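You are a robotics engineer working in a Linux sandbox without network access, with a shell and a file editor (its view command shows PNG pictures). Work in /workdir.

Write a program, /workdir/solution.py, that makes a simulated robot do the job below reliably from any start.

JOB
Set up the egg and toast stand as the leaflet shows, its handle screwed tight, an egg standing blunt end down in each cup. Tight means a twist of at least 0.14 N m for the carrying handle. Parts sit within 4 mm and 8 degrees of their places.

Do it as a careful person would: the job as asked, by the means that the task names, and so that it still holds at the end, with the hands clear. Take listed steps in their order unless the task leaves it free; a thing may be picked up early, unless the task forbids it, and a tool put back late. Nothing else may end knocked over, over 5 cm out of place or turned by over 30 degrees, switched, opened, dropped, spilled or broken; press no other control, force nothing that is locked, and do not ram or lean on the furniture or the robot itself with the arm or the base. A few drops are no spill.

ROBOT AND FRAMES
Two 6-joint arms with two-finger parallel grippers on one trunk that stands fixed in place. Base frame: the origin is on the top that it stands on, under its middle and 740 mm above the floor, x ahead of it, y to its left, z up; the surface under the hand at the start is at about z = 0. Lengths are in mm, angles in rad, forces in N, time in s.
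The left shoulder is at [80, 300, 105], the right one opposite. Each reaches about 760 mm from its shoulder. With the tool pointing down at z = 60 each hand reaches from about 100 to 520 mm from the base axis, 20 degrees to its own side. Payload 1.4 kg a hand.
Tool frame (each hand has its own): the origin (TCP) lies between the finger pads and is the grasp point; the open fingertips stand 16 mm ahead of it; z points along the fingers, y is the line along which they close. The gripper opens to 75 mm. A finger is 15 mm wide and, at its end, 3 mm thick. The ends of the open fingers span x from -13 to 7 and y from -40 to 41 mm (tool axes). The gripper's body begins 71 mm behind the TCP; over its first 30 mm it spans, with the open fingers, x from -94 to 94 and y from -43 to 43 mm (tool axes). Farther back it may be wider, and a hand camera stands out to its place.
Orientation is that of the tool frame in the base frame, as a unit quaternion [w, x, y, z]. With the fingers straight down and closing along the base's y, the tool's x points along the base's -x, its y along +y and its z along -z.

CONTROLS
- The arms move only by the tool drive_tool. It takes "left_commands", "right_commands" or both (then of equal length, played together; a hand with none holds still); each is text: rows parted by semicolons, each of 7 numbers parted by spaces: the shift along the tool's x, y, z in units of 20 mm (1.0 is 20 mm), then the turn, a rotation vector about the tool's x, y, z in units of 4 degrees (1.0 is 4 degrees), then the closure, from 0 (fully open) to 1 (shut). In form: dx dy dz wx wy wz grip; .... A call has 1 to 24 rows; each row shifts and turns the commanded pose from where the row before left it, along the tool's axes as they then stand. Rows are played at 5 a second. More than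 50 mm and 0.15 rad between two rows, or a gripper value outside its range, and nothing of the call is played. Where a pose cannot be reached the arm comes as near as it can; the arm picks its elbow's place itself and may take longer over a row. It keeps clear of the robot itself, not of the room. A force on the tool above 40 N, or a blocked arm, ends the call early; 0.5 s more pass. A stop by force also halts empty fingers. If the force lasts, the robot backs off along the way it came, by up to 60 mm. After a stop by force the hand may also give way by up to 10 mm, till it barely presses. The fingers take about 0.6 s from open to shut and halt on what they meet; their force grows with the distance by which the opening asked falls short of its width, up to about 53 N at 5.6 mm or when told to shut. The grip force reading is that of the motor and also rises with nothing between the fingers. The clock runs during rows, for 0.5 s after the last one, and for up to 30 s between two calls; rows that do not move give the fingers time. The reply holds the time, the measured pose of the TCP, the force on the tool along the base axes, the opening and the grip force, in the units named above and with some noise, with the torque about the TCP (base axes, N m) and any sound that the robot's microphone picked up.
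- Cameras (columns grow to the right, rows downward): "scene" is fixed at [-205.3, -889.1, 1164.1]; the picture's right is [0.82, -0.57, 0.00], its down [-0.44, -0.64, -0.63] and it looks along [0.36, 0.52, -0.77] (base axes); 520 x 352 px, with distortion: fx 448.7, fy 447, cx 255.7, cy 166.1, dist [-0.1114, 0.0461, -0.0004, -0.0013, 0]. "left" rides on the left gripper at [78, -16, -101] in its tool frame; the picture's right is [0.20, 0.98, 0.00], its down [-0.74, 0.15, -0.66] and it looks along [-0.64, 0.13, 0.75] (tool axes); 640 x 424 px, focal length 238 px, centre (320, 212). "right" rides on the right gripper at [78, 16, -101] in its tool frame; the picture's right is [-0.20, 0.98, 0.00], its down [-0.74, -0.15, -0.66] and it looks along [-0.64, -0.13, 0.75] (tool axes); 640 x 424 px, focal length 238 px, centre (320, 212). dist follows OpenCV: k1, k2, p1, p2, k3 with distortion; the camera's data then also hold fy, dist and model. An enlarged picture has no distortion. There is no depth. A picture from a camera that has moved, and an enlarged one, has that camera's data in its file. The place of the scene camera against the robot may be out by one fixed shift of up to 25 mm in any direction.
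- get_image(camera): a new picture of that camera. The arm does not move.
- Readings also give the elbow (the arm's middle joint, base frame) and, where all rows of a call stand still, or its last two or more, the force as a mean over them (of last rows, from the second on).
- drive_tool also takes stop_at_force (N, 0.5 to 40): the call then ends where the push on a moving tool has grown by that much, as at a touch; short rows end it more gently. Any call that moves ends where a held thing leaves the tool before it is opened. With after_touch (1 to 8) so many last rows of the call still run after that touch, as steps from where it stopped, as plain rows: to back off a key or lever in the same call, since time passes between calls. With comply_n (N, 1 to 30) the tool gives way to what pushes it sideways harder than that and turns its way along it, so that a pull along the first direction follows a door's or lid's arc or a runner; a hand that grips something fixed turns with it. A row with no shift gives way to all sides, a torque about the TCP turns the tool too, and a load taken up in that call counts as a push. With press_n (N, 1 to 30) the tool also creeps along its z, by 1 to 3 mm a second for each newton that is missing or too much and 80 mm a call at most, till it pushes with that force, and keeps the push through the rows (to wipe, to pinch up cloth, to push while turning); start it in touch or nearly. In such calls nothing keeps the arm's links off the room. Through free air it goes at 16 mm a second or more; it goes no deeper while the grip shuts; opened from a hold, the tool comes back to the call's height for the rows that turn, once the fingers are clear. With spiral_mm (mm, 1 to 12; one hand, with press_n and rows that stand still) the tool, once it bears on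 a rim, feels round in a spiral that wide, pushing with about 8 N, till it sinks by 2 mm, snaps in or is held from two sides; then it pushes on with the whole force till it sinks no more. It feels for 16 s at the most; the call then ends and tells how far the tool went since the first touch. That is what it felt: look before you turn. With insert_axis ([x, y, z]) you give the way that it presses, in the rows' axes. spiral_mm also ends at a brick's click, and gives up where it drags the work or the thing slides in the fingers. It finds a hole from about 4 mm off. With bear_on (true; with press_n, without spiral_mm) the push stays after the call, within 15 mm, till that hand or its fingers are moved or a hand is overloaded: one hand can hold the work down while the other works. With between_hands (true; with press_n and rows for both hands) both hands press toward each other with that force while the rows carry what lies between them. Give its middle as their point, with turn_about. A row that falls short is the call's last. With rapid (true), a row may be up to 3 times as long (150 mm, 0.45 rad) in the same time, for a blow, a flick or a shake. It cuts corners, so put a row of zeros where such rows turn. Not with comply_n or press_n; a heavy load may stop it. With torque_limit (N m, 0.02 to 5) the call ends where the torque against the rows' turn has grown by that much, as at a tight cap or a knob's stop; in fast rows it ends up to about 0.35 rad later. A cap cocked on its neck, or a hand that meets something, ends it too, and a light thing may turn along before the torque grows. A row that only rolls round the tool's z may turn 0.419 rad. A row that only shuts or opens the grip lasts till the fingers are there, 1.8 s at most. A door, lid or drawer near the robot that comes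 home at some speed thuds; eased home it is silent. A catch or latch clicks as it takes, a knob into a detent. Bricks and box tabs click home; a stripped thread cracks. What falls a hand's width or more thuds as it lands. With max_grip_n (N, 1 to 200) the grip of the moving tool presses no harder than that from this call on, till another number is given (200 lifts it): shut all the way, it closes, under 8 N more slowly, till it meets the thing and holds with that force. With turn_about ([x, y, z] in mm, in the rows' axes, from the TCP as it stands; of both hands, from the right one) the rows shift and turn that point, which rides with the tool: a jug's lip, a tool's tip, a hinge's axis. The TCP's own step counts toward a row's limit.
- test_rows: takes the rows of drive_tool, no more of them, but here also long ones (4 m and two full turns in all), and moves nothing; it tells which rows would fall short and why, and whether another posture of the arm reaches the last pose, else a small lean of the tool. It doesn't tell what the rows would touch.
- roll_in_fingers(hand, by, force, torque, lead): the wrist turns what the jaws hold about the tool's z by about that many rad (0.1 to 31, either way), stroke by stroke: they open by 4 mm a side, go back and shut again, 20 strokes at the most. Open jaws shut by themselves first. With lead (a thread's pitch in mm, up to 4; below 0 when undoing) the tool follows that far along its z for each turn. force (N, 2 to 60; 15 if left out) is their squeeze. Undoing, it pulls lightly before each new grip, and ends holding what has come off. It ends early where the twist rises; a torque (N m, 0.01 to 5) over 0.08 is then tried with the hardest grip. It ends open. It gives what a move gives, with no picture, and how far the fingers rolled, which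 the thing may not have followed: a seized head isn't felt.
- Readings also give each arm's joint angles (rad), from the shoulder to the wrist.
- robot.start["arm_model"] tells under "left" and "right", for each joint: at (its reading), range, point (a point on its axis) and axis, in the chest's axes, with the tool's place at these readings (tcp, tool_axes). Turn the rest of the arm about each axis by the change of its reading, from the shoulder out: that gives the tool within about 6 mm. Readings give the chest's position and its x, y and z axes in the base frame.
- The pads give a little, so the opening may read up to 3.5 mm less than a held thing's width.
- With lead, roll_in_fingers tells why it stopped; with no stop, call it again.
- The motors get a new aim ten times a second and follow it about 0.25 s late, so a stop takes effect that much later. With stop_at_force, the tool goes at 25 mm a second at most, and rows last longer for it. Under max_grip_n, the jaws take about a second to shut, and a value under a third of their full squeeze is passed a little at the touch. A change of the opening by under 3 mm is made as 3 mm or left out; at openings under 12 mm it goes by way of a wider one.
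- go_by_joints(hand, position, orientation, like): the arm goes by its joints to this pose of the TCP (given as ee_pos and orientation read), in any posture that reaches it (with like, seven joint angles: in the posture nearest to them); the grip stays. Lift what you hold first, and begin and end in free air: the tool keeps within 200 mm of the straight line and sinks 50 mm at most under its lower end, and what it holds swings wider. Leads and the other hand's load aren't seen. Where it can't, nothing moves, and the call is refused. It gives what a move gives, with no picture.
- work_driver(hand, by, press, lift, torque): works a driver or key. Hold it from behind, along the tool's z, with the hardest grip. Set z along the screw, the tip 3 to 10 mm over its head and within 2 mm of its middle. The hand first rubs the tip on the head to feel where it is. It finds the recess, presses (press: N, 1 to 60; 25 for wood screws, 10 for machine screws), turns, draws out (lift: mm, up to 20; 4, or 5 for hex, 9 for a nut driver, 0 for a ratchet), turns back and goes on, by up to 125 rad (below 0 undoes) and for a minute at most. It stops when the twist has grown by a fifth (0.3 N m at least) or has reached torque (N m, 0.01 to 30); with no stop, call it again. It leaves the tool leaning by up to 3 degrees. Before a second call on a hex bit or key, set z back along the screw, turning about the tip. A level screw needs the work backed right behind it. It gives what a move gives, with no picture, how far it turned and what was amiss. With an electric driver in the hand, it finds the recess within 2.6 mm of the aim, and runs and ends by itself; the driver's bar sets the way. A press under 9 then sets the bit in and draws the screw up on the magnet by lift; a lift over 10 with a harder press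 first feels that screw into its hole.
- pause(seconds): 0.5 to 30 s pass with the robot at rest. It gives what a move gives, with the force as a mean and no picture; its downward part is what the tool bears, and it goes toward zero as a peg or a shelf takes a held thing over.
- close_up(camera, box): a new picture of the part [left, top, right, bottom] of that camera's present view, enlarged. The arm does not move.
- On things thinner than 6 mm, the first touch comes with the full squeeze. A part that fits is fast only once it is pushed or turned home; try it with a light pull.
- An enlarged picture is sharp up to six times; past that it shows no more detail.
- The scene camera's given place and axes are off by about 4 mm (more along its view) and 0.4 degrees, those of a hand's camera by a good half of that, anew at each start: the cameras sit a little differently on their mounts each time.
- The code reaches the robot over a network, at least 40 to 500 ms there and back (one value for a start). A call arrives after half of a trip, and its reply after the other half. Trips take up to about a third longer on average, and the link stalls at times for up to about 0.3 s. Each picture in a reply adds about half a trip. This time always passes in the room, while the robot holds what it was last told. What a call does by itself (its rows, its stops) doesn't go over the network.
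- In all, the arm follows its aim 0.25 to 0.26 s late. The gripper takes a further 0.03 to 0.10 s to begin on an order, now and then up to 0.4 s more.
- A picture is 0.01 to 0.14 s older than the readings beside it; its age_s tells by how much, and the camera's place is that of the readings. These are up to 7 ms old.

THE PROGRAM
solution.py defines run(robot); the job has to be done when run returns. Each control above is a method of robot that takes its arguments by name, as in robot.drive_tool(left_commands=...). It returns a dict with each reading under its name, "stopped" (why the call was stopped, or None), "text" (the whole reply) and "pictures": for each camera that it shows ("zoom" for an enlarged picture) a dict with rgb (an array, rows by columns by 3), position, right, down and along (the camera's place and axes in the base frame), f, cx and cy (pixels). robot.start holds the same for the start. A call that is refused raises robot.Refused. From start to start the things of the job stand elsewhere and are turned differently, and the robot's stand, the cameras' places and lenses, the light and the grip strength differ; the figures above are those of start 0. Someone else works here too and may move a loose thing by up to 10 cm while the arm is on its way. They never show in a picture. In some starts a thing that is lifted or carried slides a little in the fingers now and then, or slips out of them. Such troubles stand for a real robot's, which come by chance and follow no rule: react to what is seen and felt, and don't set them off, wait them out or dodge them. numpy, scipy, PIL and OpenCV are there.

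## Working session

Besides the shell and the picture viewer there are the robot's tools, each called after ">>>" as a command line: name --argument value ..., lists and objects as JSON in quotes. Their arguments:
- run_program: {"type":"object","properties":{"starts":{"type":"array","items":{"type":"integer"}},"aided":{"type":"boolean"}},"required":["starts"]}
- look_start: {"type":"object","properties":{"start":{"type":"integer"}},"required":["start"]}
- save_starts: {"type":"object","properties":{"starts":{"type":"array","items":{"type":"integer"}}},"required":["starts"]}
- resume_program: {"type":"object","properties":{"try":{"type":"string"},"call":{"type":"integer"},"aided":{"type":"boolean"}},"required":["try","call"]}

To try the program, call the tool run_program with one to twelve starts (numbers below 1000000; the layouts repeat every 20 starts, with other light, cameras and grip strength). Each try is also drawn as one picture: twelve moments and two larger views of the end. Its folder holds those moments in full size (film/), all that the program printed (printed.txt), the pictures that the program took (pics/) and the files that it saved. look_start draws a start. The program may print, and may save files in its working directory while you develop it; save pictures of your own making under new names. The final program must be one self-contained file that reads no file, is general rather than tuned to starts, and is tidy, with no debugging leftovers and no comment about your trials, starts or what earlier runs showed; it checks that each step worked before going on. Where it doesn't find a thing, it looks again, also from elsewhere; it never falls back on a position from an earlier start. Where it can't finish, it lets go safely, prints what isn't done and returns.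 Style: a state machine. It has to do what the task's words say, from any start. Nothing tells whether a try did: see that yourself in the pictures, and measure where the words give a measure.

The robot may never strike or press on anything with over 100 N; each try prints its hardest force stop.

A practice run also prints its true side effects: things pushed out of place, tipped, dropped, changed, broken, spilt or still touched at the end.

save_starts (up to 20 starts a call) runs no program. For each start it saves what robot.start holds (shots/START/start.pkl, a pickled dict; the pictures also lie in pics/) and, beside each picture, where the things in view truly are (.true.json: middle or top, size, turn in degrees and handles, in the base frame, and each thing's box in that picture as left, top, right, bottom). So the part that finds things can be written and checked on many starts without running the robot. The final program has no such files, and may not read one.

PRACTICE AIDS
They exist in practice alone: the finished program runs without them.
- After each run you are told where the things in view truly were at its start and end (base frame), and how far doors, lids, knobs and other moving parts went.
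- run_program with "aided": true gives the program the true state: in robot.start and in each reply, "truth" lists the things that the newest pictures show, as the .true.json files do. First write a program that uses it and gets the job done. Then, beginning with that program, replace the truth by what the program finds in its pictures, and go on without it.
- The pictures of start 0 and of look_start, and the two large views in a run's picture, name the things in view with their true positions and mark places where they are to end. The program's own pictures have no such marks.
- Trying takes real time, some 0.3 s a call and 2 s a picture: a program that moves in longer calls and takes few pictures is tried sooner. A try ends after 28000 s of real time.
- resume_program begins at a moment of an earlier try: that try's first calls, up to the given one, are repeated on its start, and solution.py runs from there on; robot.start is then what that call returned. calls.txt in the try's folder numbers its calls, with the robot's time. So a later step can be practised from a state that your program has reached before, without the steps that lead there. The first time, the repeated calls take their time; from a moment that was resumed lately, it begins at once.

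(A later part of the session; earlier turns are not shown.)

```bash
cd /workdir && awk '($1>=1020 && $1<=1112) || ($1>=1256 && $1<=1279)' runs/028_start2/log.txt | grep -e 'refit spoon' -e lined -e SETB -e gripped| cut -c1-165 | head -60
```

```text
1020 2143s refit spoon base [-0.7 1.2 -7.2] [68.1 20.3 9.5] [0.23 0.00 0.32] [90, 0, 81] sd [0.68 0.69 0.39] #1478
1020 2143s refit spoon base [-1.0 0.5 -10.0] [35.7 54.7 0.9] [0.19 0.35] [80, 78] sd [0.79 0.70 0.30] #1479
1020 2143s refit spoon base [0.6 0.9 -5.1] [85.9 -32.0 -1.2] [0.48 0.35 0.16] [77, 60, 80] sd [0.39 0.37 0.38] #1480
1020 2143s refit spoon base [0.58 0.75 -1.52] [86.9 -45.6 3.2] [0.33 0.53] [61, 78] sd [0.49 0.36 0.34] #1481
1020 2143s refit spoon base [0.83 -1.03 1.22] [76.6 54.2 3.9] [0.00 0.00 0.42] [0, 0, 81] sd [0.91 0.80 1.62] #1482
1020 2143s refit spoon base [0.97 -1.21 1.22] [73.4 43.5 18.2] [0.00 0.40] [0, 81] sd [0.94 0.81 1.66] #1483
1020 2143s refit spoon base [1.38 -0.73 -1.10] [-64.0 -35.7 -23.1] [0.00 0.45 0.17] [0, 47, 65] sd [0.53 0.53 0.34] #1484
1020 2143s refit spoon base [1.37 -0.41 -1.19] [-60.4 -37.6 -21.7] [0.17 0.50] [64, 46] sd [0.56 0.57 0.35] #1485
1020 2143s refit spoon rack [0.00 0.00 0.00] [0.00 0.00 0.00] [0.00 0.00 0.00] [0, 0, 0] sd [1.2 1.2 3.0] #1486
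1022 2161s refit spoon table [-0.13 -2.38 -0.12] [-35.2 -3.1 -3.6] [0.85] [87] sd [0.16 1.57 0.26] #1502
1024 2164s refit spoon table [0.53 0.01 0.01] [8.0 -5.6 -4.8] [0.80] [103] sd [0.15 0.86 0.16] #1505
1031 2174s gripped spoon 7.30 [-2.80 -2.42 2.10]
1033 2176s refit spoon left [-1.2 -5.1 -2.0] [-40.1 -3.7 -5.3] [0.98] [51] sd [0.23 1.70 0.37] #1506
1037 2183s refit spoon left [-0.3 3.9 1.3] [79.8 -9.8 -4.8] [0.69 0.27] [51, 74] sd [0.09 0.29 0.12] #1509
1037 2183s refit spoon left [-2.4 -33.8 -20.5] [50.9 -78.5 51.6] [0.25 0.49] [65, 61] sd [0.30 0.32 0.21] #1510
1037 2183s SETBACK the spoon does not show in the fingers
1043 2190s refit spoon left [-1.6 17.5 4.2] [179.4 -0.5 -11.1] [0.86] [49] sd [0.29 2.22 0.21] #1515
1043 2190s SETBACK the spoon cannot be seated as it is held
1048 2196s refit spoon left [-0.2 3.4 1.5] [19.3 -4.8 -1.0] [0.96] [47] sd [0.29 2.21 0.20] #1519
1051 2204s refit spoon left [0.26 -0.94 -1.53] [23.9 -2.4 -2.9] [0.98] [48] sd [0.14 0.91 0.11] #1520
1057 2211s refit spoon table [-0.24 -0.52 -0.34] [8.1 11.9 -5.3] [0.84] [85] sd [0.10 0.81 0.07] #1521
1059 2214s refit spoon table [-1.9 -3.1 1.6] [-24.3 4.6 -11.6] [0.79] [105] sd [0.20 1.57 0.26] #1523
1061 2216s refit spoon table [0.22 -2.13 -1.32] [-24.1 -4.4 -0.2] [0.82] [104] sd [0.16 0.92 0.20] #1525
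1065 2221s gripped spoon 7.70 [1.77 1.18 -1.18]
1067 2223s refit spoon left [-1.81 -2.61 -0.70] [-11.5 1.5 -4.7] [0.98] [53] sd [0.24 1.72 0.37] #1526
1071 2230s refit spoon left [-0.7 9.1 1.8] [132.1 -6.5 -4.6] [0.96] [53] sd [0.17 1.23 0.14] #1528
1071 2230s SETBACK the spoon cannot be seated as it is held
1076 2236s refit spoon left [-0.04 0.41 0.07] [7.2 -0.1 -0.5] [0.94] [53] sd [0.15 1.05 0.12] #1532
1076 2236s SETBACK the spoon cannot be seated as it is held
1081 2242s refit spoon left [-0.00 0.19 0.03] [3.8 -0.3 -0.2] [0.94] [53] sd [0.13 0.93 0.10] #1536
1084 2250s refit spoon left [-0.3 4.5 0.2] [48.5 1.3 -1.2] [0.96] [52] sd [0.13 0.95 0.10] #1537
1090 2256s refit spoon table [-0.97 1.11 0.69] [11.4 9.3 9.7] [0.83] [83] sd [0.08 0.84 0.06] #1538
1092 2259s refit spoon table [-1.46 -2.78 0.84] [-18.5 1.9 -10.1] [0.79] [112] sd [0.19 1.32 0.19] #1540
1094 2262s refit spoon table [1.63 -1.88 -2.17] [-8.2 -6.5 3.6] [0.83] [109] sd [0.14 0.79 0.16] #1541
1098 2267s gripped spoon 7.70 [-0.28 -0.04 -1.64]
1100 2269s refit spoon left [-1.8 -3.6 -0.1] [-30.5 7.3 -3.7] [0.96] [50] sd [0.26 1.83 0.40] #1542
1104 2276s refit spoon left [-0.5 3.8 2.2] [64.5 -12.7 -5.1] [0.80] [49] sd [0.20 2.01 0.27] #1544
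1105 2281s   lined [2.6 -24.0 57.4] [-124.7 -39.4 -16.4]
1106 2285s   lined [3.3 -24.0 56.5] [-131.3 -43.9 -11.4]
1107 2289s   lined [3.5 -24.0 56.4] [-138.3 -42.0 -10.1]
1107 2289s SETBACK something is in the way of the spoon
1112 2294s refit spoon left [-0.4 17.8 3.0] [288.5 -0.9 -3.5] [0.91] [46] sd [0.32 2.09 0.26] #1548
1112 2294s SETBACK the spoon cannot be seated as it is held
1256 2520s refit spoon table [-0.11 1.28 -2.29] [-1.36 -0.01 -1.99] [0.79] [82] sd [0.08 0.54 0.36] #1611
1258 2524s refit spoon table [-2.72 -0.88 -1.83] [-7.0 5.0 -1.3] [0.68] [120] sd [0.21 1.29 0.24] #1613
1260 2527s refit spoon table [-0.45 -0.53 0.20] [11.0 0.1 2.2] [0.75] [107] sd [0.18 1.13 0.25] #1615
1267 2537s gripped spoon 7.80 [-1.4 -1.8 3.3]
1269 2539s refit spoon right [-0.71 0.25 -0.41] [0.6 3.1 -2.2] [0.96] [51] sd [0.22 1.66 0.43] #1616
1271 2544s refit spoon right [-0.41 -2.05 -0.13] [-27.3 8.9 0.1] [0.94] [52] sd [0.19 1.63 0.38] #1618
1272 2548s   lined [-8.7 -29.4 60.0] [-151.3 49.6 18.1]
1273 2553s   lined [-8.8 -32.0 58.0] [-156.9 62.6 26.8]
1274 2557s   lined [-9.3 -32.6 58.1] [-162.3 72.8 30.5]
1274 2557s SETBACK something is in the way of the spoon
1279 2562s refit spoon right [-1.1 4.3 2.3] [149.3 15.4 -0.9] [0.88] [49] sd [0.31 2.50 0.43] #1622
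1279 2562s SETBACK the spoon cannot be seated as it is held
```

```bash
cd /workdir && cat tools/clr.py; sed -n '1100,1110p;1268,1276p' runs/028_start2/calls.txt | cut -c1-200; python3 tools/fits.py 28:2 3 560 1509f 1544f 1548f 1618f 1622f
```

```text
# tools/clr.py run:start snapcall hand c0 c1 : clearances per call
from rp import *
import sol
from sol import *
job,st=snap_job(sys.argv[1],int(sys.argv[2])); w=job.world; calls=job.robot.calls; h=sys.argv[3]
for c in range(int(sys.argv[4]),int(sys.argv[5])+1):
    n,k,r=calls[c-1]
    if isinstance(r,str) or r['pictures']: continue
    q=q_of(r,h); out=[]; T=w.calibration.tool(h,q[None])
    for p in w.parts:
        if p.frame not in SIDE:
            o=Obstacles(w,h); o.bulk=placed(w.pose(p),p.kind.shape.bulk); o.room_clearance=lambda b:np.full(len(b),99.); out.append((int(o.gripper_clearance(T,r[h+'_finger_gap'])[0]),p.kind.name))
    A=arm_bulk(h,q); B=np.vstack(arm_bulk(OTHER[h],q_of(r,OTHER[h]))); o=Obstacles(w,h)
    print(c,[x[0] for x in k if 'comm' in x],q.round(2).tolist(),T[0,:3,3].round(1).tolist(),'F',r[h+'_force'],'gap',r[h+'_finger_gap'],sorted(out)[:2],'pole',[round(gaps(a,POLE,99)) for a in A],'other',[round(gaps(a,B,99)) for a in A],'self',round(gaps(A[0],A[2],99)))
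1100 2268.7 s get_image
1101 2272.7 s drive_tool
1102 2276.1 s drive_tool
1103 2276.2 s close_up
1104 2276.5 s close_up
1105 2280.6 s drive_tool
1106 2284.8 s drive_tool
1107 2288.6 s drive_tool
1108 2291.8 s drive_tool
1109 2293.9 s drive_tool
1110 2293.9 s get_image
1268 2539.2 s drive_tool
1269 2539.3 s get_image
1270 2544.1 s drive_tool
1271 2544.2 s close_up
1272 2548.5 s drive_tool
1273 2552.8 s drive_tool
1274 2557.0 s drive_tool
1275 2560.2 s drive_tool
1276 2562.4 s drive_tool
```

View /workdir/v/a.png

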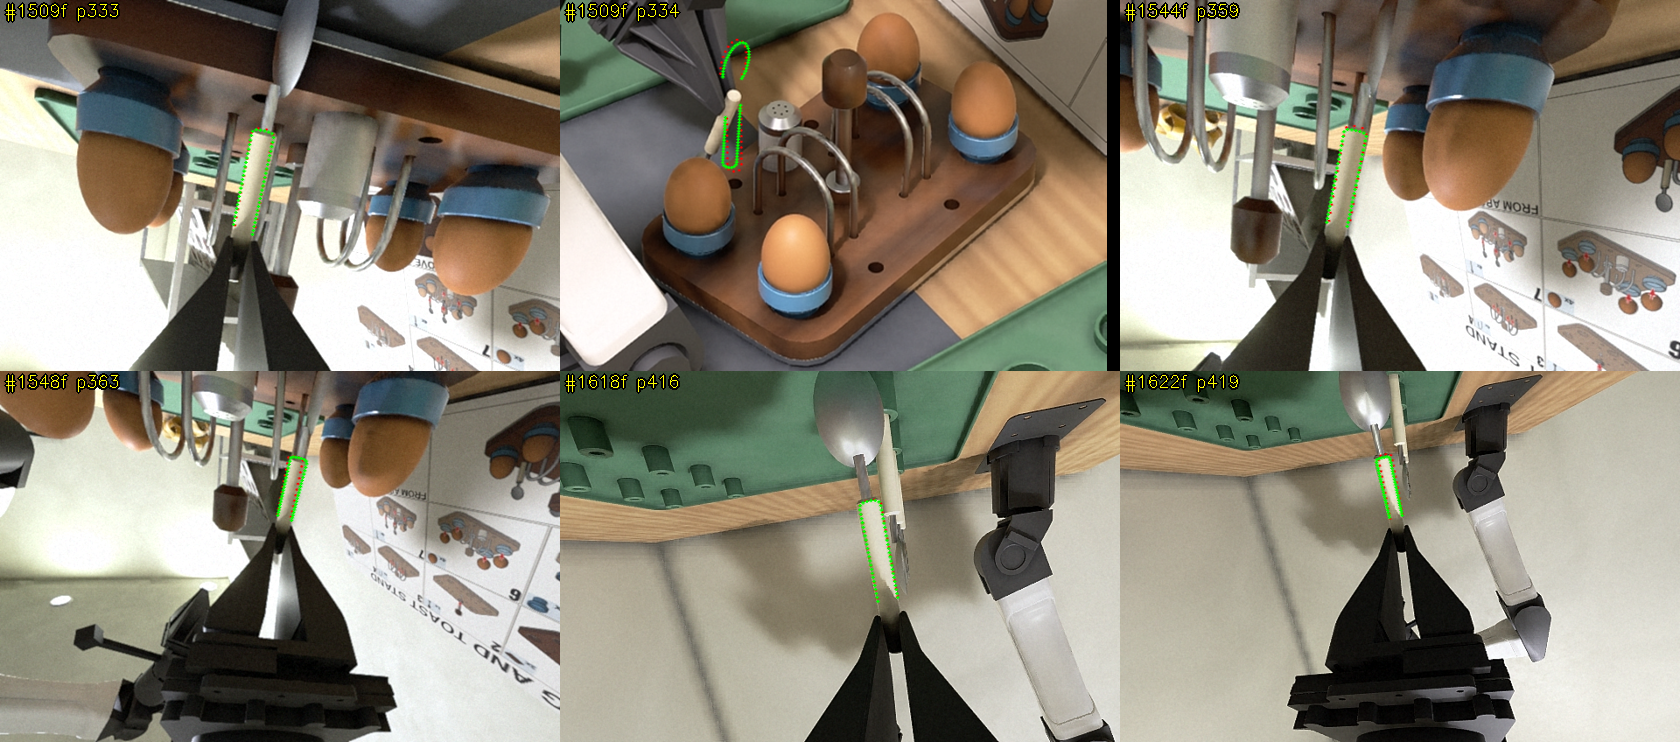

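```bash
cd /workdir && grep -e '^1020 .*fallen?' runs/028_start2/log.txt | cut -c1-150; grep -n -i -A12 "^SPOON\|class Spoon\|def spoon" src/2_shapes.py | head -50; python3 tools/fits.py 28:2 3 500 1499 1502 1505 1611
```

```text
1020 2143s   fallen? spoon [228.1 -94.4 10.4] 83.14 [0.67 0.68 0.74] [1.00 1.00 0.79] 3 True #1487
1020 2143s   fallen? spoon [227.9 -94.2 10.2] 83.24 [0.68 0.67 0.74] [1.00 1.00 0.80] 3 True #1488
1020 2143s   fallen? spoon [260.0 -64.2 5.3] 95.62 [0.77 0.68 0.66] [1.00 1.00 1.00] 3 True #1489
1020 2143s   fallen? spoon [260.3 -64.7 5.9] 94.66 [0.75 0.75 0.68] [1.00 1.00 1.00] 3 True #1490
1020 2143s   fallen? spoon [220.3 -141.2 18.0] 82.65 [0.55 0.42 0.48] [0.94 1.00 0.22] 3 True #1491
1020 2143s   fallen? spoon [226.8 -132.8 30.1] 46.14 [0.56 0.44 0.31] [1.00 1.00 0.45] 3 False #1492
1020 2143s   fallen? spoon [228.0 -94.4 10.2] 83.25 [0.68 0.70 0.77] [1.00 1.00 0.78] 3 True #1493
1020 2143s   fallen? spoon [227.8 -94.4 10.2] 83.39 [0.71 0.70 0.75] [1.00 1.00 0.80] 3 True #1494
1020 2143s   fallen? spoon [260.3 -64.7 6.1] 94.14 [0.77 0.73 0.69] [1.00 1.00 1.00] 3 True #1495
1020 2143s   fallen? spoon [260.3 -64.5 6.4] 93.57 [0.77 0.70 0.67] [1.00 1.00 1.00] 3 True #1496
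1020 2143s   fallen? spoon [227.8 -93.5 10.2] 91.27 [0.56 0.64 0.56] [1.00 1.00 0.84] 3 True #1497
1020 2143s   fallen? spoon [310.5 -103.3 84.9] 46.47 [0.47 0.49 0.58] [0.11 1.00 1.00] 3 False #1498
127:def spoon_bowl():
128-    a = np.linspace(0, math.pi, 21)
129-    return lathe(*zip(88 - 18 * np.cos(a), 12 * np.sin(a)), count=32) * [1, 0.2, 1]
130-
131-
132-# The base's frame lies in the middle of its top, a tray's under its middle. The rack is the tray with sockets.
133-BASE_TOP, BASE_THICKNESS, HOLE_DEPTH, STUD_HEIGHT = 24.0, 18.0, 16.0, 10.0
134-TRAY_FLOOR, TRAY_RIM = 4.0, 9.0
135-BASE_HALF, TRAY_HALF = np.array([123.0, 76.0]), np.array([154.5, 139.7])
136-QUARTERS = [(1, 1), (1, -1), (-1, 1), (-1, -1)]
137-CUP_HOLES = [(93 * a, 40 * b, 0, 15.5) for a, b in QUARTERS]
138:SPOON_HOLES = [(38 * a, 59 * b, 0, 5) for a, b in QUARTERS]
139-HOOP_HOLES = [[(x, y, 0, 3) for y in (30, -30)] for x in (-48, -25, 25, 48)]
140-SALT_HOLE = (0, -54, 0, 14.5)
141-RACK_HOOPS = [standing(77.5, y, TRAY_FLOOR) for y in (-42.5, 2.5, 47.5, 92.5)]
142-RACK_SPOONS = [standing(-95.5, y, TRAY_FLOOR, math.pi / 2) for y in (-92.5, -32.5, 27.5, 87.5)]
143-
144-
145-def base_shape(holes):
146-    return Shape([slab(BASE_HALF, -BASE_THICKNESS, 0, 25)], circles(*holes) if holes else None,
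147-                 contrasts=(ONTO_WOOD, ANYHOW), spacing=10)
148-
149-
150-def holes_alone(holes, contrast):
--
165:SPOON = Shape([lathe((0, 3.8), (0.7, 4.5), (61, 4.5), (62, 3.5), count=24), spoon_bowl()], spacing=1.8,
166-              bulk=np.vstack([balls(lathe(*[(z, 0) for z in range(4, 70, 6)], count=1), 4.5),
167-                              balls(ring(1, 0, 16)[:, [0, 2, 1]] * [10, 0, 16] + 88 * Z, 2.2)]))
168-
169-# The gripper in the tool's frame; a finger's y counts outward from its pad.
170-FULL_GAP, FINGERTIP = 75.0, 16.0
171-FINGER = [np.array([[x, y, z] for z, back, thick in part for x in (8, back) for y in (0, thick)], float)
172-          for part in ([(FINGERTIP, -4, 3.5), (0, -18, 7), (-20, -37, 11.5)],
173-                       [(-20, -37, 11.5), (-40, -63, 18)],
174-                       [(-40, -63, 18), (-54, -96, 24), (-80, -96, 24)])]
175-PALM = box((-96, 8), (-44, 44), (-64, -112))
176-CAMERA_PLACE = {hand: np.array([87, -16 * side, -113]) for hand, side in SIDE.items()}
177-GRIPPER_BODY = {hand: [PALM, lathe((-90, 31), (-200, 31), count=8) - 44 * X, box((-15, 80), (-18, 18), (-112, -131)),
```

View /workdir/v/a.png

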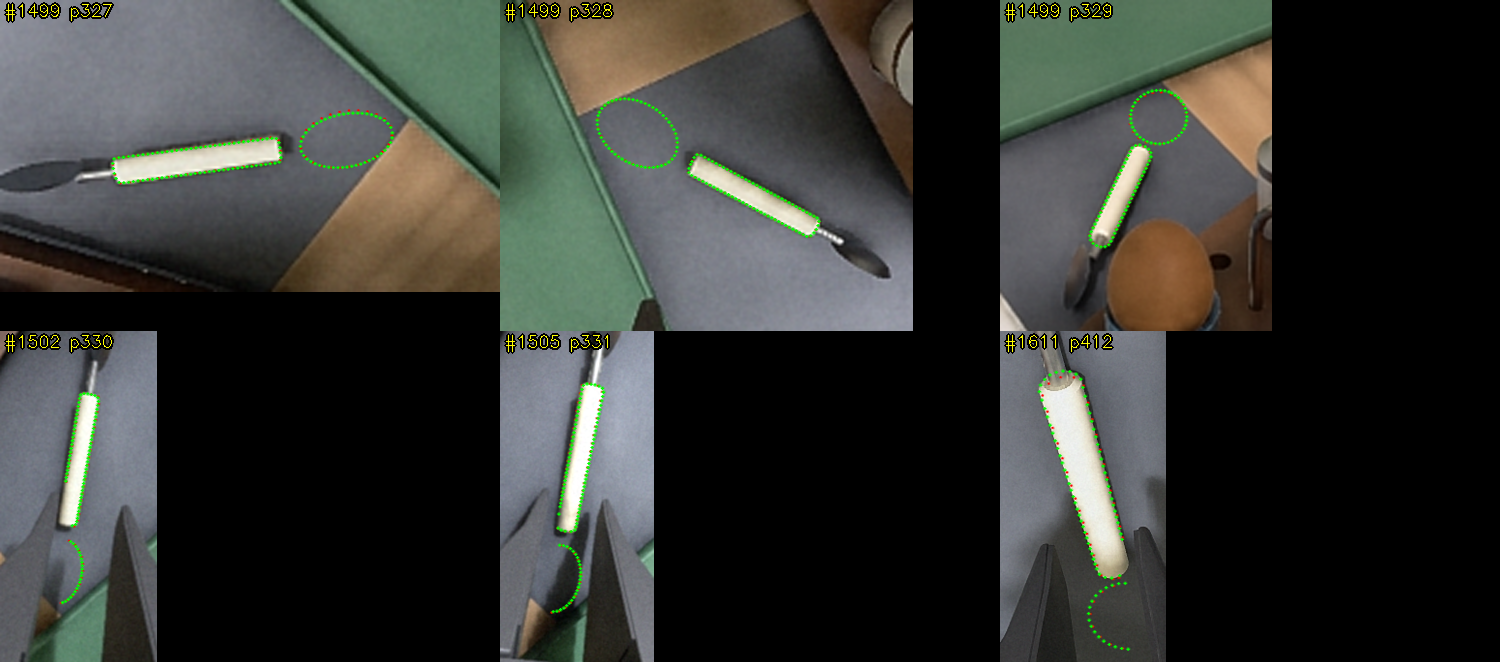

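```bash
cd /workdir && sed -n 1,150p src/2_shapes.py
```

```text
# ---------------------------------------------------------------- shapes
# A part's frame has its origin under its middle and z along its axis; hoops and spoon bowls lie in x-z.

ANYHOW, BRIGHTER, OFF_GREEN = [(0, 0, 0)] * 2, [(1, 0, 0)] * 2, [(0.3, 0.9, 0)] * 2
ONTO_WOOD = [(0.9, 0.4, 0), (0, 0.6, 0.2)]


def ring(radius, z, count=48, centre=(0, 0)):
    a = np.arange(count) * 2 * math.pi / count
    return np.stack([centre[0] + radius * np.cos(a), centre[1] + radius * np.sin(a), np.full(count, float(z))], 1)


def lathe(*profile, count=48):
    return np.vstack([ring(radius, z, count) for z, radius in profile])


def balls(points, radius):
    points = np.asarray(points, float).reshape(-1, 3)
    return np.column_stack([points, np.broadcast_to(radius, len(points))])


def box(xs, ys, zs):
    return np.stack(grid(xs, ys, zs), 1).astype(float)


def polygon(points):
    """The indices of the convex outline of flat points, counterclockwise."""
    return cv2.convexHull(points.astype(np.float32), returnPoints=False)[:, 0]


class Shape:
    """Something to look for: convex pieces, sharp lines on their tops, and balls that stand for it in collision tests.

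    The contrasts tell how the tones may change outward over a line and over a piece's outline.
    """

    def __init__(self, pieces, lines=None, bulk=None, contrasts=(ANYHOW, ANYHOW), spacing=2.5, roughness=0.1):
        self.pieces, self.bulk, self.contrasts, self.spacing = pieces, bulk, np.array(contrasts, float), spacing
        self.lines = lines if lines is not None else (np.zeros((0, 3)), np.zeros((0, 3)))
        self.roughness = spread(roughness, roughness / 150)
        points = np.vstack(self.pieces)
        self.corners = box(*np.stack([points.min(0), points.max(0)], 1))
        self.middle = self.corners.mean(0)
        self.lowest = -np.inf

    def above(self, height):
        """The same shape with all below a height sunk out of sight."""
        shape = copy.copy(self)
        shape.lowest = height
        return shape

    def edges(self, eye):
        """Points on the edges that an eye in the shape's frame sees, lines first, and the edges' directions there."""
        along = unit(self.middle - eye)
        across = unit(np.cross(along, X if abs(along[0]) < 0.8 else Y))
        axes = np.stack([across, np.cross(along, across), along], 1)

        def flat(points):
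            seen = (points - eye) @ axes
            return 1000 * seen[:, :2] / seen[:, 2:]

        outlines = [piece[polygon(flat(piece))] for piece in self.pieces]
        outlines.sort(key=lambda outline: length(outline.mean(0) - eye))
        points, directions = [self.lines[0]], [self.lines[1]]
        for i, outline in enumerate(outlines):
            loop = np.vstack([outline, outline[:1]])
            run = np.r_[0, np.cumsum(length(np.diff(flat(loop), axis=0)))] * length(self.middle - eye) / 1000
            at = np.arange(0.5, run[-1] - 0.5, self.spacing)
            before, here, after = (np.stack([np.interp(at + d, run, c) for c in loop.T], 1) for d in (-0.5, 0, 0.5))
            seen = np.ones(len(at), bool)
            for nearer in outlines[:i]:
                corners = flat(nearer)
                sides, to = np.roll(corners, -1, 0) - corners, flat(here)[:, None] - corners
                seen &= (sides[:, 0] * to[..., 1] - sides[:, 1] * to[..., 0] < -length(sides)).any(1)
            points.append(here[seen])
            directions.append(unit(before - after)[seen])
        return np.vstack(points), np.vstack(directions)


class Wire(Shape):
    """A round wire along a path, with flat ends."""

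    def __init__(self, path, radius):
        self.path, self.radius = path, radius
        self.run = unit(np.gradient(path, axis=0))
        puff = radius * np.vstack([np.eye(3), -np.eye(3)])
        pieces = [(path[i:i + 7, None] + puff).reshape(-1, 3) for i in range(0, len(path) - 1, 6)]
        super().__init__(pieces, bulk=balls(path[1:-1], radius))

    def edges(self, eye):
        seen = np.cumsum(length(np.cross(self.run, unit(self.path - eye))) ** 2 * 1.3)
        apart = 1 + np.flatnonzero(np.diff(seen[:-1].astype(int)))
        path, run = self.path[apart], self.run[apart]
        side = self.radius * unit(np.cross(run, path - eye))
        points, directions = [path + side, path - side], [run, run]
        for end in self.path[[0, -1]]:
            facing = unit((eye - end) * [1, 1, 0]) * np.sign(eye[2] - end[2])
            outward = apply(turn(Z, np.linspace(-0.7, 0.7, 7)), facing)
            points.append(end + 0.72 * self.radius * outward)
            directions.append(np.cross(Z, outward))
        return np.vstack(points), np.vstack(directions)


def circles(*specs):
    """Lines along level circles, each given as x, y, z, radius."""
    counts = [int(12 + 1.3 * spec[3]) for spec in specs]
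    points = [ring(radius, z, n, (x, y)) for (x, y, z, radius), n in zip(specs, counts)]
    return np.vstack(points), np.vstack([np.cross(Z, ring(1, 0, n)) for n in counts])


def slab(half, bottom, top, corner):
    return np.vstack([ring(corner, z, 16, (half - corner) * quarter) for quarter in QUARTERS for z in (bottom, top)])


def hoop_path():
    leg = np.array([[30.0, 0, z] for z in np.linspace(0, 52.5, 19)[:-1]])
    a = np.linspace(0, math.pi, 33)
    arch = np.stack([30 * np.cos(a), 0 * a, 52.5 + 30 * np.sin(a)], 1)
    return np.vstack([leg, arch, leg[::-1] * [-1, 1, 1]])


def egg_profile():
    a = np.linspace(0, math.pi / 2, 12)
    return [*zip(23 - 23.5 * np.cos(a[2:]), 21 * np.sin(a[2:])), *zip(23 + 31.5 * np.sin(a), 21 * np.cos(a))]


def spoon_bowl():
    a = np.linspace(0, math.pi, 21)
    return lathe(*zip(88 - 18 * np.cos(a), 12 * np.sin(a)), count=32) * [1, 0.2, 1]


# The base's frame lies in the middle of its top, a tray's under its middle. The rack is the tray with sockets.
BASE_TOP, BASE_THICKNESS, HOLE_DEPTH, STUD_HEIGHT = 24.0, 18.0, 16.0, 10.0
TRAY_FLOOR, TRAY_RIM = 4.0, 9.0
BASE_HALF, TRAY_HALF = np.array([123.0, 76.0]), np.array([154.5, 139.7])
QUARTERS = [(1, 1), (1, -1), (-1, 1), (-1, -1)]
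CUP_HOLES = [(93 * a, 40 * b, 0, 15.5) for a, b in QUARTERS]
SPOON_HOLES = [(38 * a, 59 * b, 0, 5) for a, b in QUARTERS]
HOOP_HOLES = [[(x, y, 0, 3) for y in (30, -30)] for x in (-48, -25, 25, 48)]
SALT_HOLE = (0, -54, 0, 14.5)
RACK_HOOPS = [standing(77.5, y, TRAY_FLOOR) for y in (-42.5, 2.5, 47.5, 92.5)]
RACK_SPOONS = [standing(-95.5, y, TRAY_FLOOR, math.pi / 2) for y in (-92.5, -32.5, 27.5, 87.5)]


def base_shape(holes):
    return Shape([slab(BASE_HALF, -BASE_THICKNESS, 0, 25)], circles(*holes) if holes else None,
                 contrasts=(ONTO_WOOD, ANYHOW), spacing=10)


def holes_alone(holes, contrast):
```

```bash
cd /workdir && sed -n 75,252p src/3_vision.py
```

```text
    def hide(self, pieces):
        """Notes what the arms and some more convex pieces hide; the camera's own gripper hides all that it covers."""
        self.screen = np.full(self.rgb.shape[:2], np.inf, np.float32)
        to_camera = inverse(self.pose)
        pieces = [apply(to_camera, piece) for piece in pieces + self.arms]
        layers = [(length(piece).min(), piece) for piece in pieces] + [(0.0, piece) for piece in self.gripper]
        for depth, piece in sorted(layers, key=lambda layer: -layer[0]):
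            seen = piece[piece[:, 2] > 8]
            if len(seen) > 2:
                outline = cv2.convexHull(np.round(self.pixels(seen)).astype(np.int32))
                fringe = 3 + int(self.focal[0] * (1.5 / depth if depth else 0.025))
                cv2.fillConvexPoly(self.screen, outline, depth)
                cv2.polylines(self.screen, [outline], True, depth, min(fringe, 60))

    def shows(self, points):
        seen = apply(inverse(self.pose), points)
        uv = np.round(self.pixels(seen)).astype(int)
        inside = (uv >= 4).all(-1) & (uv < self.size - 4).all(-1) & (seen[..., 2] > 20)
        uv = np.clip(uv, 0, self.size - 1)
        return inside & (length(seen) < self.screen[uv[..., 1], uv[..., 0]])

    def edge_maps(self, radius):
        if radius not in self.maps:
            self.maps[radius] = widened(self.edge_maps(0), radius) if radius else edge_maps(self.tones)
        return self.maps[radius]

    def colour(self, points):
        """The median tones at those of the points that the picture shows, or None."""
        points = points[self.shows(points)]
        return np.median(sample(self.tones, self.project(points)[None])[0], 0) if len(points) else None


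class Outline:
    """The visible edges of a shape at a pose in a view, and how they move with a twist of that pose."""

    def __init__(self, shape, pose, view):
        M = inverse(view.pose) @ pose
        eye = inverse(M)[:3, 3]
        points, directions = shape.edges(eye)
        on_outline = np.arange(len(points)) >= len(shape.lines[0])
        bare = (points[:, 2] >= shape.lowest) & (on_outline | (unit(eye - points)[:, 2] > 0.12))
        shown = bare & view.shows(apply(pose, points))
        self.view, self.share = view, shown.sum() / max(bare.sum(), 1)
        self.contrasts = shape.contrasts[on_outline[shown].astype(int)]
        self.points = points = points[shown]
        self.uv = view.pixels(apply(M, points))
        run = unit(view.pixels(apply(M, points + 0.05 * directions[shown])) - self.uv)
        self.normals = np.stack([-run[:, 1], run[:, 0]], 1)
        steps = np.repeat([0.01, 1e-4], 3)
        moved = view.pixels(apply(M @ twist(np.diag(steps)), points))
        self.flow = np.moveaxis((moved - self.uv) / steps[:, None, None], 0, -1)
        self.slope = np.einsum("nij,ni->nj", self.flow, self.normals)

    def scores(self, twists, radius):
        """How well the picture's edges, widened by a radius, agree with the outline after each twist."""
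        every = slice(None, None, 1 + len(self.uv) // 120)
        flow, slants = self.flow[every].astype(np.float32), slant_of(self.normals[every])
        u, v = (np.clip(twists.astype(np.float32) @ flow[:, k].T + (self.uv[every, k] + 0.5).astype(np.float32),
                        0, self.view.size[k] - 1).astype(np.int32) for k in (0, 1))
        return self.view.edge_maps(radius)[slants, v, u].mean(1)

    def crossings(self, reach):
        """For each point the offsets along its normal at which the picture has edges, and how clear these are."""
        steps = np.arange(-reach - 2, reach + 2.1, 0.5)
        line = self.uv[:, None] + steps[:, None] * self.normals[:, None]
        side = (self.normals[:, ::-1] * [1, -1])[:, None]
        left, middle, right = (sample(self.view.tones, line + k * side) for k in (-1, 0, 1))
        change = 2 * ndimage.gaussian_filter1d((left + middle + right) / 3, 1.4, axis=1, order=1, mode="nearest")
        aslant = length(ndimage.gaussian_filter1d(right - left, 2.0, axis=1, mode="nearest")) / 2
        expected = (self.contrasts @ change.transpose(0, 2, 1)).max(1, initial=0)
        strength = np.where(self.contrasts[:, :1].any(-1), expected, length(change))
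        light = strength * np.exp(GAMMA * (ndimage.gaussian_filter1d(middle[..., 0], 1.4, axis=1, mode="nearest") - 5))
        a, b, c = light[:, 2:-4], light[:, 3:-3], light[:, 4:-2]
        offsets = steps[3:-3] + 0.25 * np.clip((a - c) / np.minimum(a - 2 * b + c, -1e-9), -1, 1)
        strength = strength[:, 3:-3]
        peak = (b > a) & (b >= c) & (strength > 1.5 * aslant[:, 3:-3])
        relative = strength / np.maximum(strength.max(1, keepdims=True), 1e-6)
        return offsets, peak * relative * strength ** 2 / (strength ** 2 + 0.015 ** 2)


class Fit:
    """A pose found in pictures: its twist from the guess, its covariance, and the share of edges that bear it out."""

    def __init__(self, shape, guess, x, prior, information, supports, counts):
        self.shape, self.pose, self.x = shape, guess @ twist(x), x
        self.cov, self.information = np.linalg.inv(information), information - prior
        self.supports, self.counts = np.array(supports), np.array(counts)
        self.count = int(self.counts.sum())
        self.support = float(self.supports @ self.counts / max(self.count, 1))


def search(shape, views, guess, cov, tries=6000):
    """The twist of a guess, within its covariance, at which the shape's outline roughly meets the pictures' edges."""
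    outlines = [o for o in (Outline(shape, guess, view) for view in views) if len(o.uv) >= 12]
    if not outlines:
        return np.zeros(6)
    root = np.linalg.cholesky(cov)
    blurs = [math.sqrt(((o.slope @ root) ** 2).sum(1).mean()) for o in outlines]
    stiffness = sum((o.slope @ root).T @ (o.slope @ root) / len(o.uv) for o in outlines) / len(outlines)
    weights = np.array([o.share for o in outlines]) / sum(o.share for o in outlines)
    draws = RANDOM.normal(size=(tries, 6)) * RANDOM.uniform(0.3, 1.5, (tries, 1))
    draws[0] = 0
    for level in (1.0, 0.6, 0.35, 0.2, 0.1):
        radii = [int(np.clip(round(level * min(blur / 3, 8)), 1, 8)) for blur in blurs]
        score = sum(w * o.scores(draws @ root.T, r) for w, o, r in zip(weights, outlines, radii))
        best = draws[np.argsort(0.004 * (draws ** 2).sum(1) - score)[:60]]
        step = np.linalg.cholesky(np.linalg.inv(4 * np.eye(6) + stiffness / (0.5 * max(radii)) ** 2))
        draws = np.vstack([best, np.repeat(best, 30, 0) + RANDOM.normal(size=(1800, 6)) @ step.T])
    return root @ best[0]


def refine(shape, views, guess, cov, x=None):
    """Fits a shape to the edges in the views, starting from a twist x of a guess with the given covariance."""
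    x = search(shape, views, guess, cov) if x is None else x
    prior = information = np.linalg.inv(cov)
    supports, counts = [0.0] * len(views), [0] * len(views)
    for slack in (3.0, 1.8, 1.1, 0.7):
        outlines = [Outline(shape, guess @ twist(x), view) for view in views]
        found = [(i, o, *o.crossings(math.ceil(2 * slack))) for i, o in enumerate(outlines) if len(o.uv) >= 8]
        step = np.zeros(6)
        for _ in range(4):
            information, pull = prior.copy(), -prior @ x
            for i, outline, offsets, clarity in found:
                misses = offsets - (outline.slope @ step)[:, None]
                weights = clarity / (1 + (misses / slack) ** 2) ** 2
                pick = np.arange(len(misses)), weights.argmax(1)
                weight = weights[pick] * min(1.0, 80 / len(misses)) / (0.8 * slack) ** 2
                information += outline.slope.T @ (weight[:, None] * outline.slope)
                pull += outline.slope.T @ (weight * offsets[pick])
                supports[i] = ((abs(misses[pick]) < 1.2) & (clarity[pick] > 0.25)).mean()
                counts[i] = len(misses)
            step = np.linalg.solve(information, pull)
        x = x + step
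    return Fit(shape, guess, x, prior, information, supports, counts)


def scan(shape, view, attitudes, area, cell=1.5, tile=150.0, keep=6):
    """Slides a shape, in each of the attitudes, over an area (x0, x1, y0, y1) and gives the likeliest poses."""
    eye = view.pose[:3, 3]
    level = float(np.mean([apply(T, shape.middle)[2] for T in attitudes]))
    rim = int((length(shape.corners - shape.middle).max() + 60) / cell)
    xs, ys = (np.arange(low - rim * cell, high + rim * cell, cell) for low, high in (area[:2], area[2:]))
    ground = np.stack([*np.meshgrid(xs, ys), np.full((len(ys), len(xs)), level)], -1)
    shown = view.shows(ground)
    shrink = view.focal[0] * cell / length(ground[len(ys) // 2, len(xs) // 2] - eye)
    image = cv2.GaussianBlur(view.tones, (0, 0), max(0.3, 0.4 * shrink))
    maps = np.where(shown, widened(edge_maps(sample(image, view.project(ground))), 1), np.float32(0.25))
    span, found = int(tile / cell), []
    for j, i in zip(*grid(np.arange(rim, len(ys) - rim, span), np.arange(rim, len(xs) - rim, span))):
        rows, columns = min(span, len(ys) - rim - j), min(span, len(xs) - rim - i)
        if not shown[j:j + rows, i:i + columns].any():
            continue
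        middle = ground[j + rows // 2, i + columns // 2]
        for attitude in attitudes:
            pose = shift((middle - apply(attitude, shape.middle)) * [1, 1, 0]) @ attitude
            points, directions = shape.edges(apply(inverse(pose), eye))
            every = slice(None, None, 1 + len(points) // 150)
            rays = [apply(pose, p[every]) - eye for p in (points, points + 0.1 * directions)]
            here, ahead = ((eye + r * (level - eye[2]) / np.minimum(r[:, 2:], -1) - middle)[:, :2] for r in rays)
            cells = np.clip(np.round(here / cell).astype(int), -rim, rim)
            score = np.zeros((rows, columns), np.float32)
            for (u, v), slant in zip(cells + [i, j], slant_of((ahead - here)[:, ::-1] * [-1, 1])):
                score += maps[slant, v:v + rows, u:u + columns]
            for _ in range(3):
                v, u = np.unravel_index(score.argmax(), score.shape)
                found.append((score[v, u] / len(cells), shift(ground[j + v, i + u] - middle) @ pose))
                cv2.circle(score, (int(u), int(v)), int(20 / cell), 0, -1)
    chosen = []
    for score, pose in sorted(found, key=lambda item: -item[0]):
        if all(length(apply(pose, shape.middle) - apply(T, shape.middle)) > 15
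               or np.trace(T[:3, :3].T @ pose[:3, :3]) < 2 for _, T in chosen):
            chosen.append((score, pose))
            if len(chosen) == keep:
                break
    return chosen
```

```bash
cd /workdir && for s in 18 0; do echo "--- $s"; awk '/DROP spoon/{f=1} f' runs/028_start$s/log.txt | grep -e PLAN -e SETBACK -e FALLEN -e gripped -e 'NO OPTIONS spoon' -e ' ! ' -e LOST -e 'SEATED spoon' -e DROP -e 'divert' | cut -c1-175 | head -34; done
```

```text
--- 18
760 1142s DROP spoon [268.3 24.7 108.9]
761 1143s   ! drive_tool ['heard: thud']
762 1144s SETBACK own drop
763 1147s LOST spoon [269.3 24.2 108.8]
771 1160s FALLEN spoon [273.1 31.0 1.5] 95.53 -136.03 [0.60 0.42 0.57] #579
781 1197s FALLEN spoon [251.8 -17.2 5.8] 91.12 -7.56 [0.60 0.56 0.46] #602
783 1213s PLAN spoon right 4.00 25 [-2.1 0.0 92.5] to base [-38.0 59.0] 0 False 3.06
792 1235s gripped spoon 3.60 [0.70 -0.72 -0.24]
813 1258s SEATED spoon True [0.14 -0.64 1.23] 1.39 1.53
813 1258s PLAN spoon right 4.00 35 [-2.9 0.0 92.1] to base [38.0 -59.0] 0 False 5.79
820 1278s gripped spoon 3.40 [-0.92 -0.47 -1.65]
855 1305s SEATED spoon True [0.84 -1.46 0.63] 1.87 1.07
855 1305s NO OPTIONS spoon ('right', np.float64(-8.5), [16.0, -39.0])
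872 1353s FALLEN spoon [211.5 11.2 9.7] 88.47 -179.60 [0.87 0.83 0.00] #668
872 1353s PLAN spoon right 8.40 38 [0.0 12.7 59.7] to base [-38.0 -59.0] 0 False 11.04
872 1353s SETBACK the right arm has no free way
873 1353s PLAN spoon left 8.40 50 [0.0 13.9 56.2] to rack [-95.5 -92.5] 0 True 11.71
876 1380s   ! drive_tool ["left hand out of reach, approached as far as the arm can: row 6 (row 6: the arm would meet the robot's body; short by 5.0 mm and 0.0 rad)"]
877 1381s SETBACK the left arm was stopped: out of reach
880 1387s PLAN spoon left 8.40 65 [0.0 12.3 56.0] to rack [-95.5 -92.5] 0 True 11.57
889 1407s gripped spoon 7.60 [-0.87 0.24 -0.15]
906 1431s SETBACK the spoon is not where it was let go
908 1437s   ! drive_tool ['heard: thud']
910 1441s   ! drive_tool ['heard: thud']
915 1447s FALLEN spoon [370.1 -112.1 6.6] 89.43 -10.11 [0.59 0.50 0.59] #721
917 1466s NO OPTIONS spoon None
926 1498s SEATED spoon True [0.53 -1.29 -0.84] 2.53 0.32
926 1498s SEATED spoon True [0.62 -1.63 0.08] 2.22 0.49
926 1498s SEATED spoon True [0.07 -1.64 -0.75] 2.80 1.61
--- 0
1003 1953s DROP spoon [381.1 -35.7 140.0]
1004 1954s   ! drive_tool ['heard: thud']
1005 1956s SETBACK own drop
1006 1959s LOST spoon [380.5 -36.4 141.2]
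1016 1979s FALLEN spoon [301.9 -70.4 6.5] 88.16 168.76 [0.68 0.87 0.85] #1083
1016 1979s PLAN spoon right 8.40 38 [0.0 12.7 59.7] to base [-38.0 59.0] 0 False 5.64
1023 2000s gripped spoon 7.90 [-1.60 1.54 0.10]
1048 2035s SETBACK the spoon does not go home
1055 2048s SETBACK the spoon cannot be seated as it is held
1059 2054s == divert
1108 2109s SETBACK the spoon does not go in
1167 2179s SETBACK the spoon does not go in
1172 2189s == divert
1183 2214s FALLEN spoon [136.0 -614.7 11.1] 88.64 99.46 [0.73 0.78 0.84] #1196
1183 2214s PLAN spoon right 8.40 38 [0.0 12.7 59.7] to base [-38.0 59.0] 0 False 4.65
1192 2239s gripped spoon 7.90 [-1.47 -0.82 0.65]
1237 2293s SEATED spoon True [-0.41 -1.25 -0.13] 2.93 1.42
1237 2293s PLAN spoon right 4.00 30 [-2.5 0.0 92.3] to base [38.0 -59.0] 0 False 3.33
1245 2314s gripped spoon 4.00 [0.92 -1.14 -0.86]
1272 2340s SEATED spoon True [-0.29 0.28 0.79] 1.68 1.64
1272 2340s PLAN spoon right 4.00 40 [-3.2 0.0 91.8] to base [38.0 59.0] 0 False 4.51
1279 2352s gripped spoon 4.00 [-1.23 0.13 -0.35]
1308 2377s SEATED spoon True [-0.93 0.65 -0.19] 2.06 1.40
1319 2406s SEATED spoon True [-0.17 0.90 -0.15] 2.04 0.46
1319 2406s SEATED spoon True [-0.09 0.76 -0.29] 2.45 1.72
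1319 2406s SEATED spoon True [-0.53 -1.37 -0.28] 2.56 0.97
1319 2406s SEATED spoon True [-0.62 1.50 -0.94] 2.39 0.91
```

```bash
cd /workdir && awk '($1>=886 && $1<=908)' runs/028_start18/log.txt | grep -v sight | cut -c1-165 | head -30; awk '($1>=1023 && $1<=1048)' runs/028_start0/log.txt | grep -v sight | cut -c1-165 | head -30;  python3 tools/fits.py 28:18 6 270 579 602 668 721
```

```text
889 1407s gripped spoon 7.60 [-0.87 0.24 -0.15]
890 1409s == place
891 1409s refit spoon left [2.6 -24.0 -5.9] [-171.8 -11.6 12.7] [1.00] [55] sd [0.30 2.69 1.09] #684
891 1409s tight route left -2.89 -2.89 14.50
894 1417s refit spoon left [-1.0 5.9 2.4] [47.6 7.1 -9.5] [0.98] [55] sd [0.29 2.20 0.81] #686
895 1420s   lined [0.4 0.1 18.8] [3.7 -0.1 2.5]
896 1420s refit spoon left [-2.8 21.9 -3.5] [161.8 13.8 -13.1] [0.81] [54] sd [0.3 2.3 4.8] #688
896 1420s hover [-2.6 21.9 15.2] [166.8 15.0 -10.1]
898 1423s   lined [-0.1 -0.4 20.7] [-5.2 3.3 1.0]
899 1423s refit spoon left [-0.12 0.66 -0.85] [24.8 2.3 -0.3] [0.72] [58] sd [0.23 1.90 0.30] #690
899 1423s hover [-0.0 0.5 19.8] [21.6 7.5 2.8]
900 1425s tap [-0.1 -0.0 10.6] [-1.97 0.67 -0.19] [1.10 0.40 1.50]
901 1427s home [-0.7 -5.7 6.2] [-23.9 5.5 2.0] [-1.2 0.6 3.0]
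903 1428s refit spoon left [-0.0 3.2 -0.2] [45.1 -0.5 0.2] [0.93] [42] sd [0.25 1.93 1.54] #692
903 1428s rests [-1.6 -2.9 7.0] [17.4 6.9 2.1]
905 1431s == check
906 1431s refit spoon rack [-0.09 0.03 -2.61] [3.1 -20.1 -4.2] [0.31] [81] sd [0.47 0.62 0.14] #694
906 1431s SETBACK the spoon is not where it was let go
906 1431s == recover
908 1437s   ! drive_tool ['heard: thud']
1023 2000s gripped spoon 7.90 [-1.60 1.54 0.10]
1024 2002s == place
1025 2002s refit spoon right [-1.0 8.1 -7.6] [112.3 38.6 -82.2] [0.89] [27] sd [4.0 0.9 3.0] #1090
1028 2009s refit spoon right [3.7 -7.8 7.9] [-109.0 -61.2 -74.6] [0.96] [27] sd [0.79 0.29 1.44] #1092
1030 2011s refit spoon right [1.9 0.7 -3.1] [9.9 -11.9 -4.1] [1.00] [27] sd [0.91 0.32 1.53] #1094
1031 2013s   lined [1.4 2.0 16.3] [1.9 -2.9 -3.6]
1033 2015s   lined [-0.7 1.4 17.7] [0.86 0.66 1.12]
1035 2017s   lined [-0.3 1.1 18.2] [-0.29 0.87 -0.15]
1037 2019s   lined [-0.7 1.0 18.9] [0.72 1.93 -0.28]
1039 2021s   lined [0.3 1.2 18.9] [1.1 -3.0 -4.5]
1040 2021s refit spoon right [-0.03 0.08 0.12] [0.76 0.16 -1.25] [0.96] [26] sd [0.90 0.30 1.19] #1096
1040 2021s hover [-0.6 0.6 18.8] [3.2 1.8 -3.5]
1041 2024s tap [-0.0 -0.8 12.6] [-4.3 7.3 3.1] [0.10 0.10 2.90]
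1042 2025s home [-0.3 -2.0 11.7] [-25.7 7.6 -13.0] [1.3 -2.7 7.2]
1044 2026s refit spoon right [-0.05 -0.20 0.24] [-1.8 0.1 -3.1] [0.96] [26] sd [1.38 0.32 1.29] #1098
1044 2026s rests [-0.2 -0.9 12.9] [-28.7 4.7 -21.6]
1046 2035s watch [-0.93 0.40 1.44 0.61 0.24 1.81]
1048 2035s refit spoon right [-5.1 1.1 2.7] [6.4 44.4 -7.8] [0.85 0.70] [26, 88] sd [0.06 0.32 0.10] #1101
1048 2035s rests [-5.3 0.3 15.5] [-21.9 49.0 -30.1]
1048 2035s SETBACK the spoon does not go home
1048 2035s == recover
```

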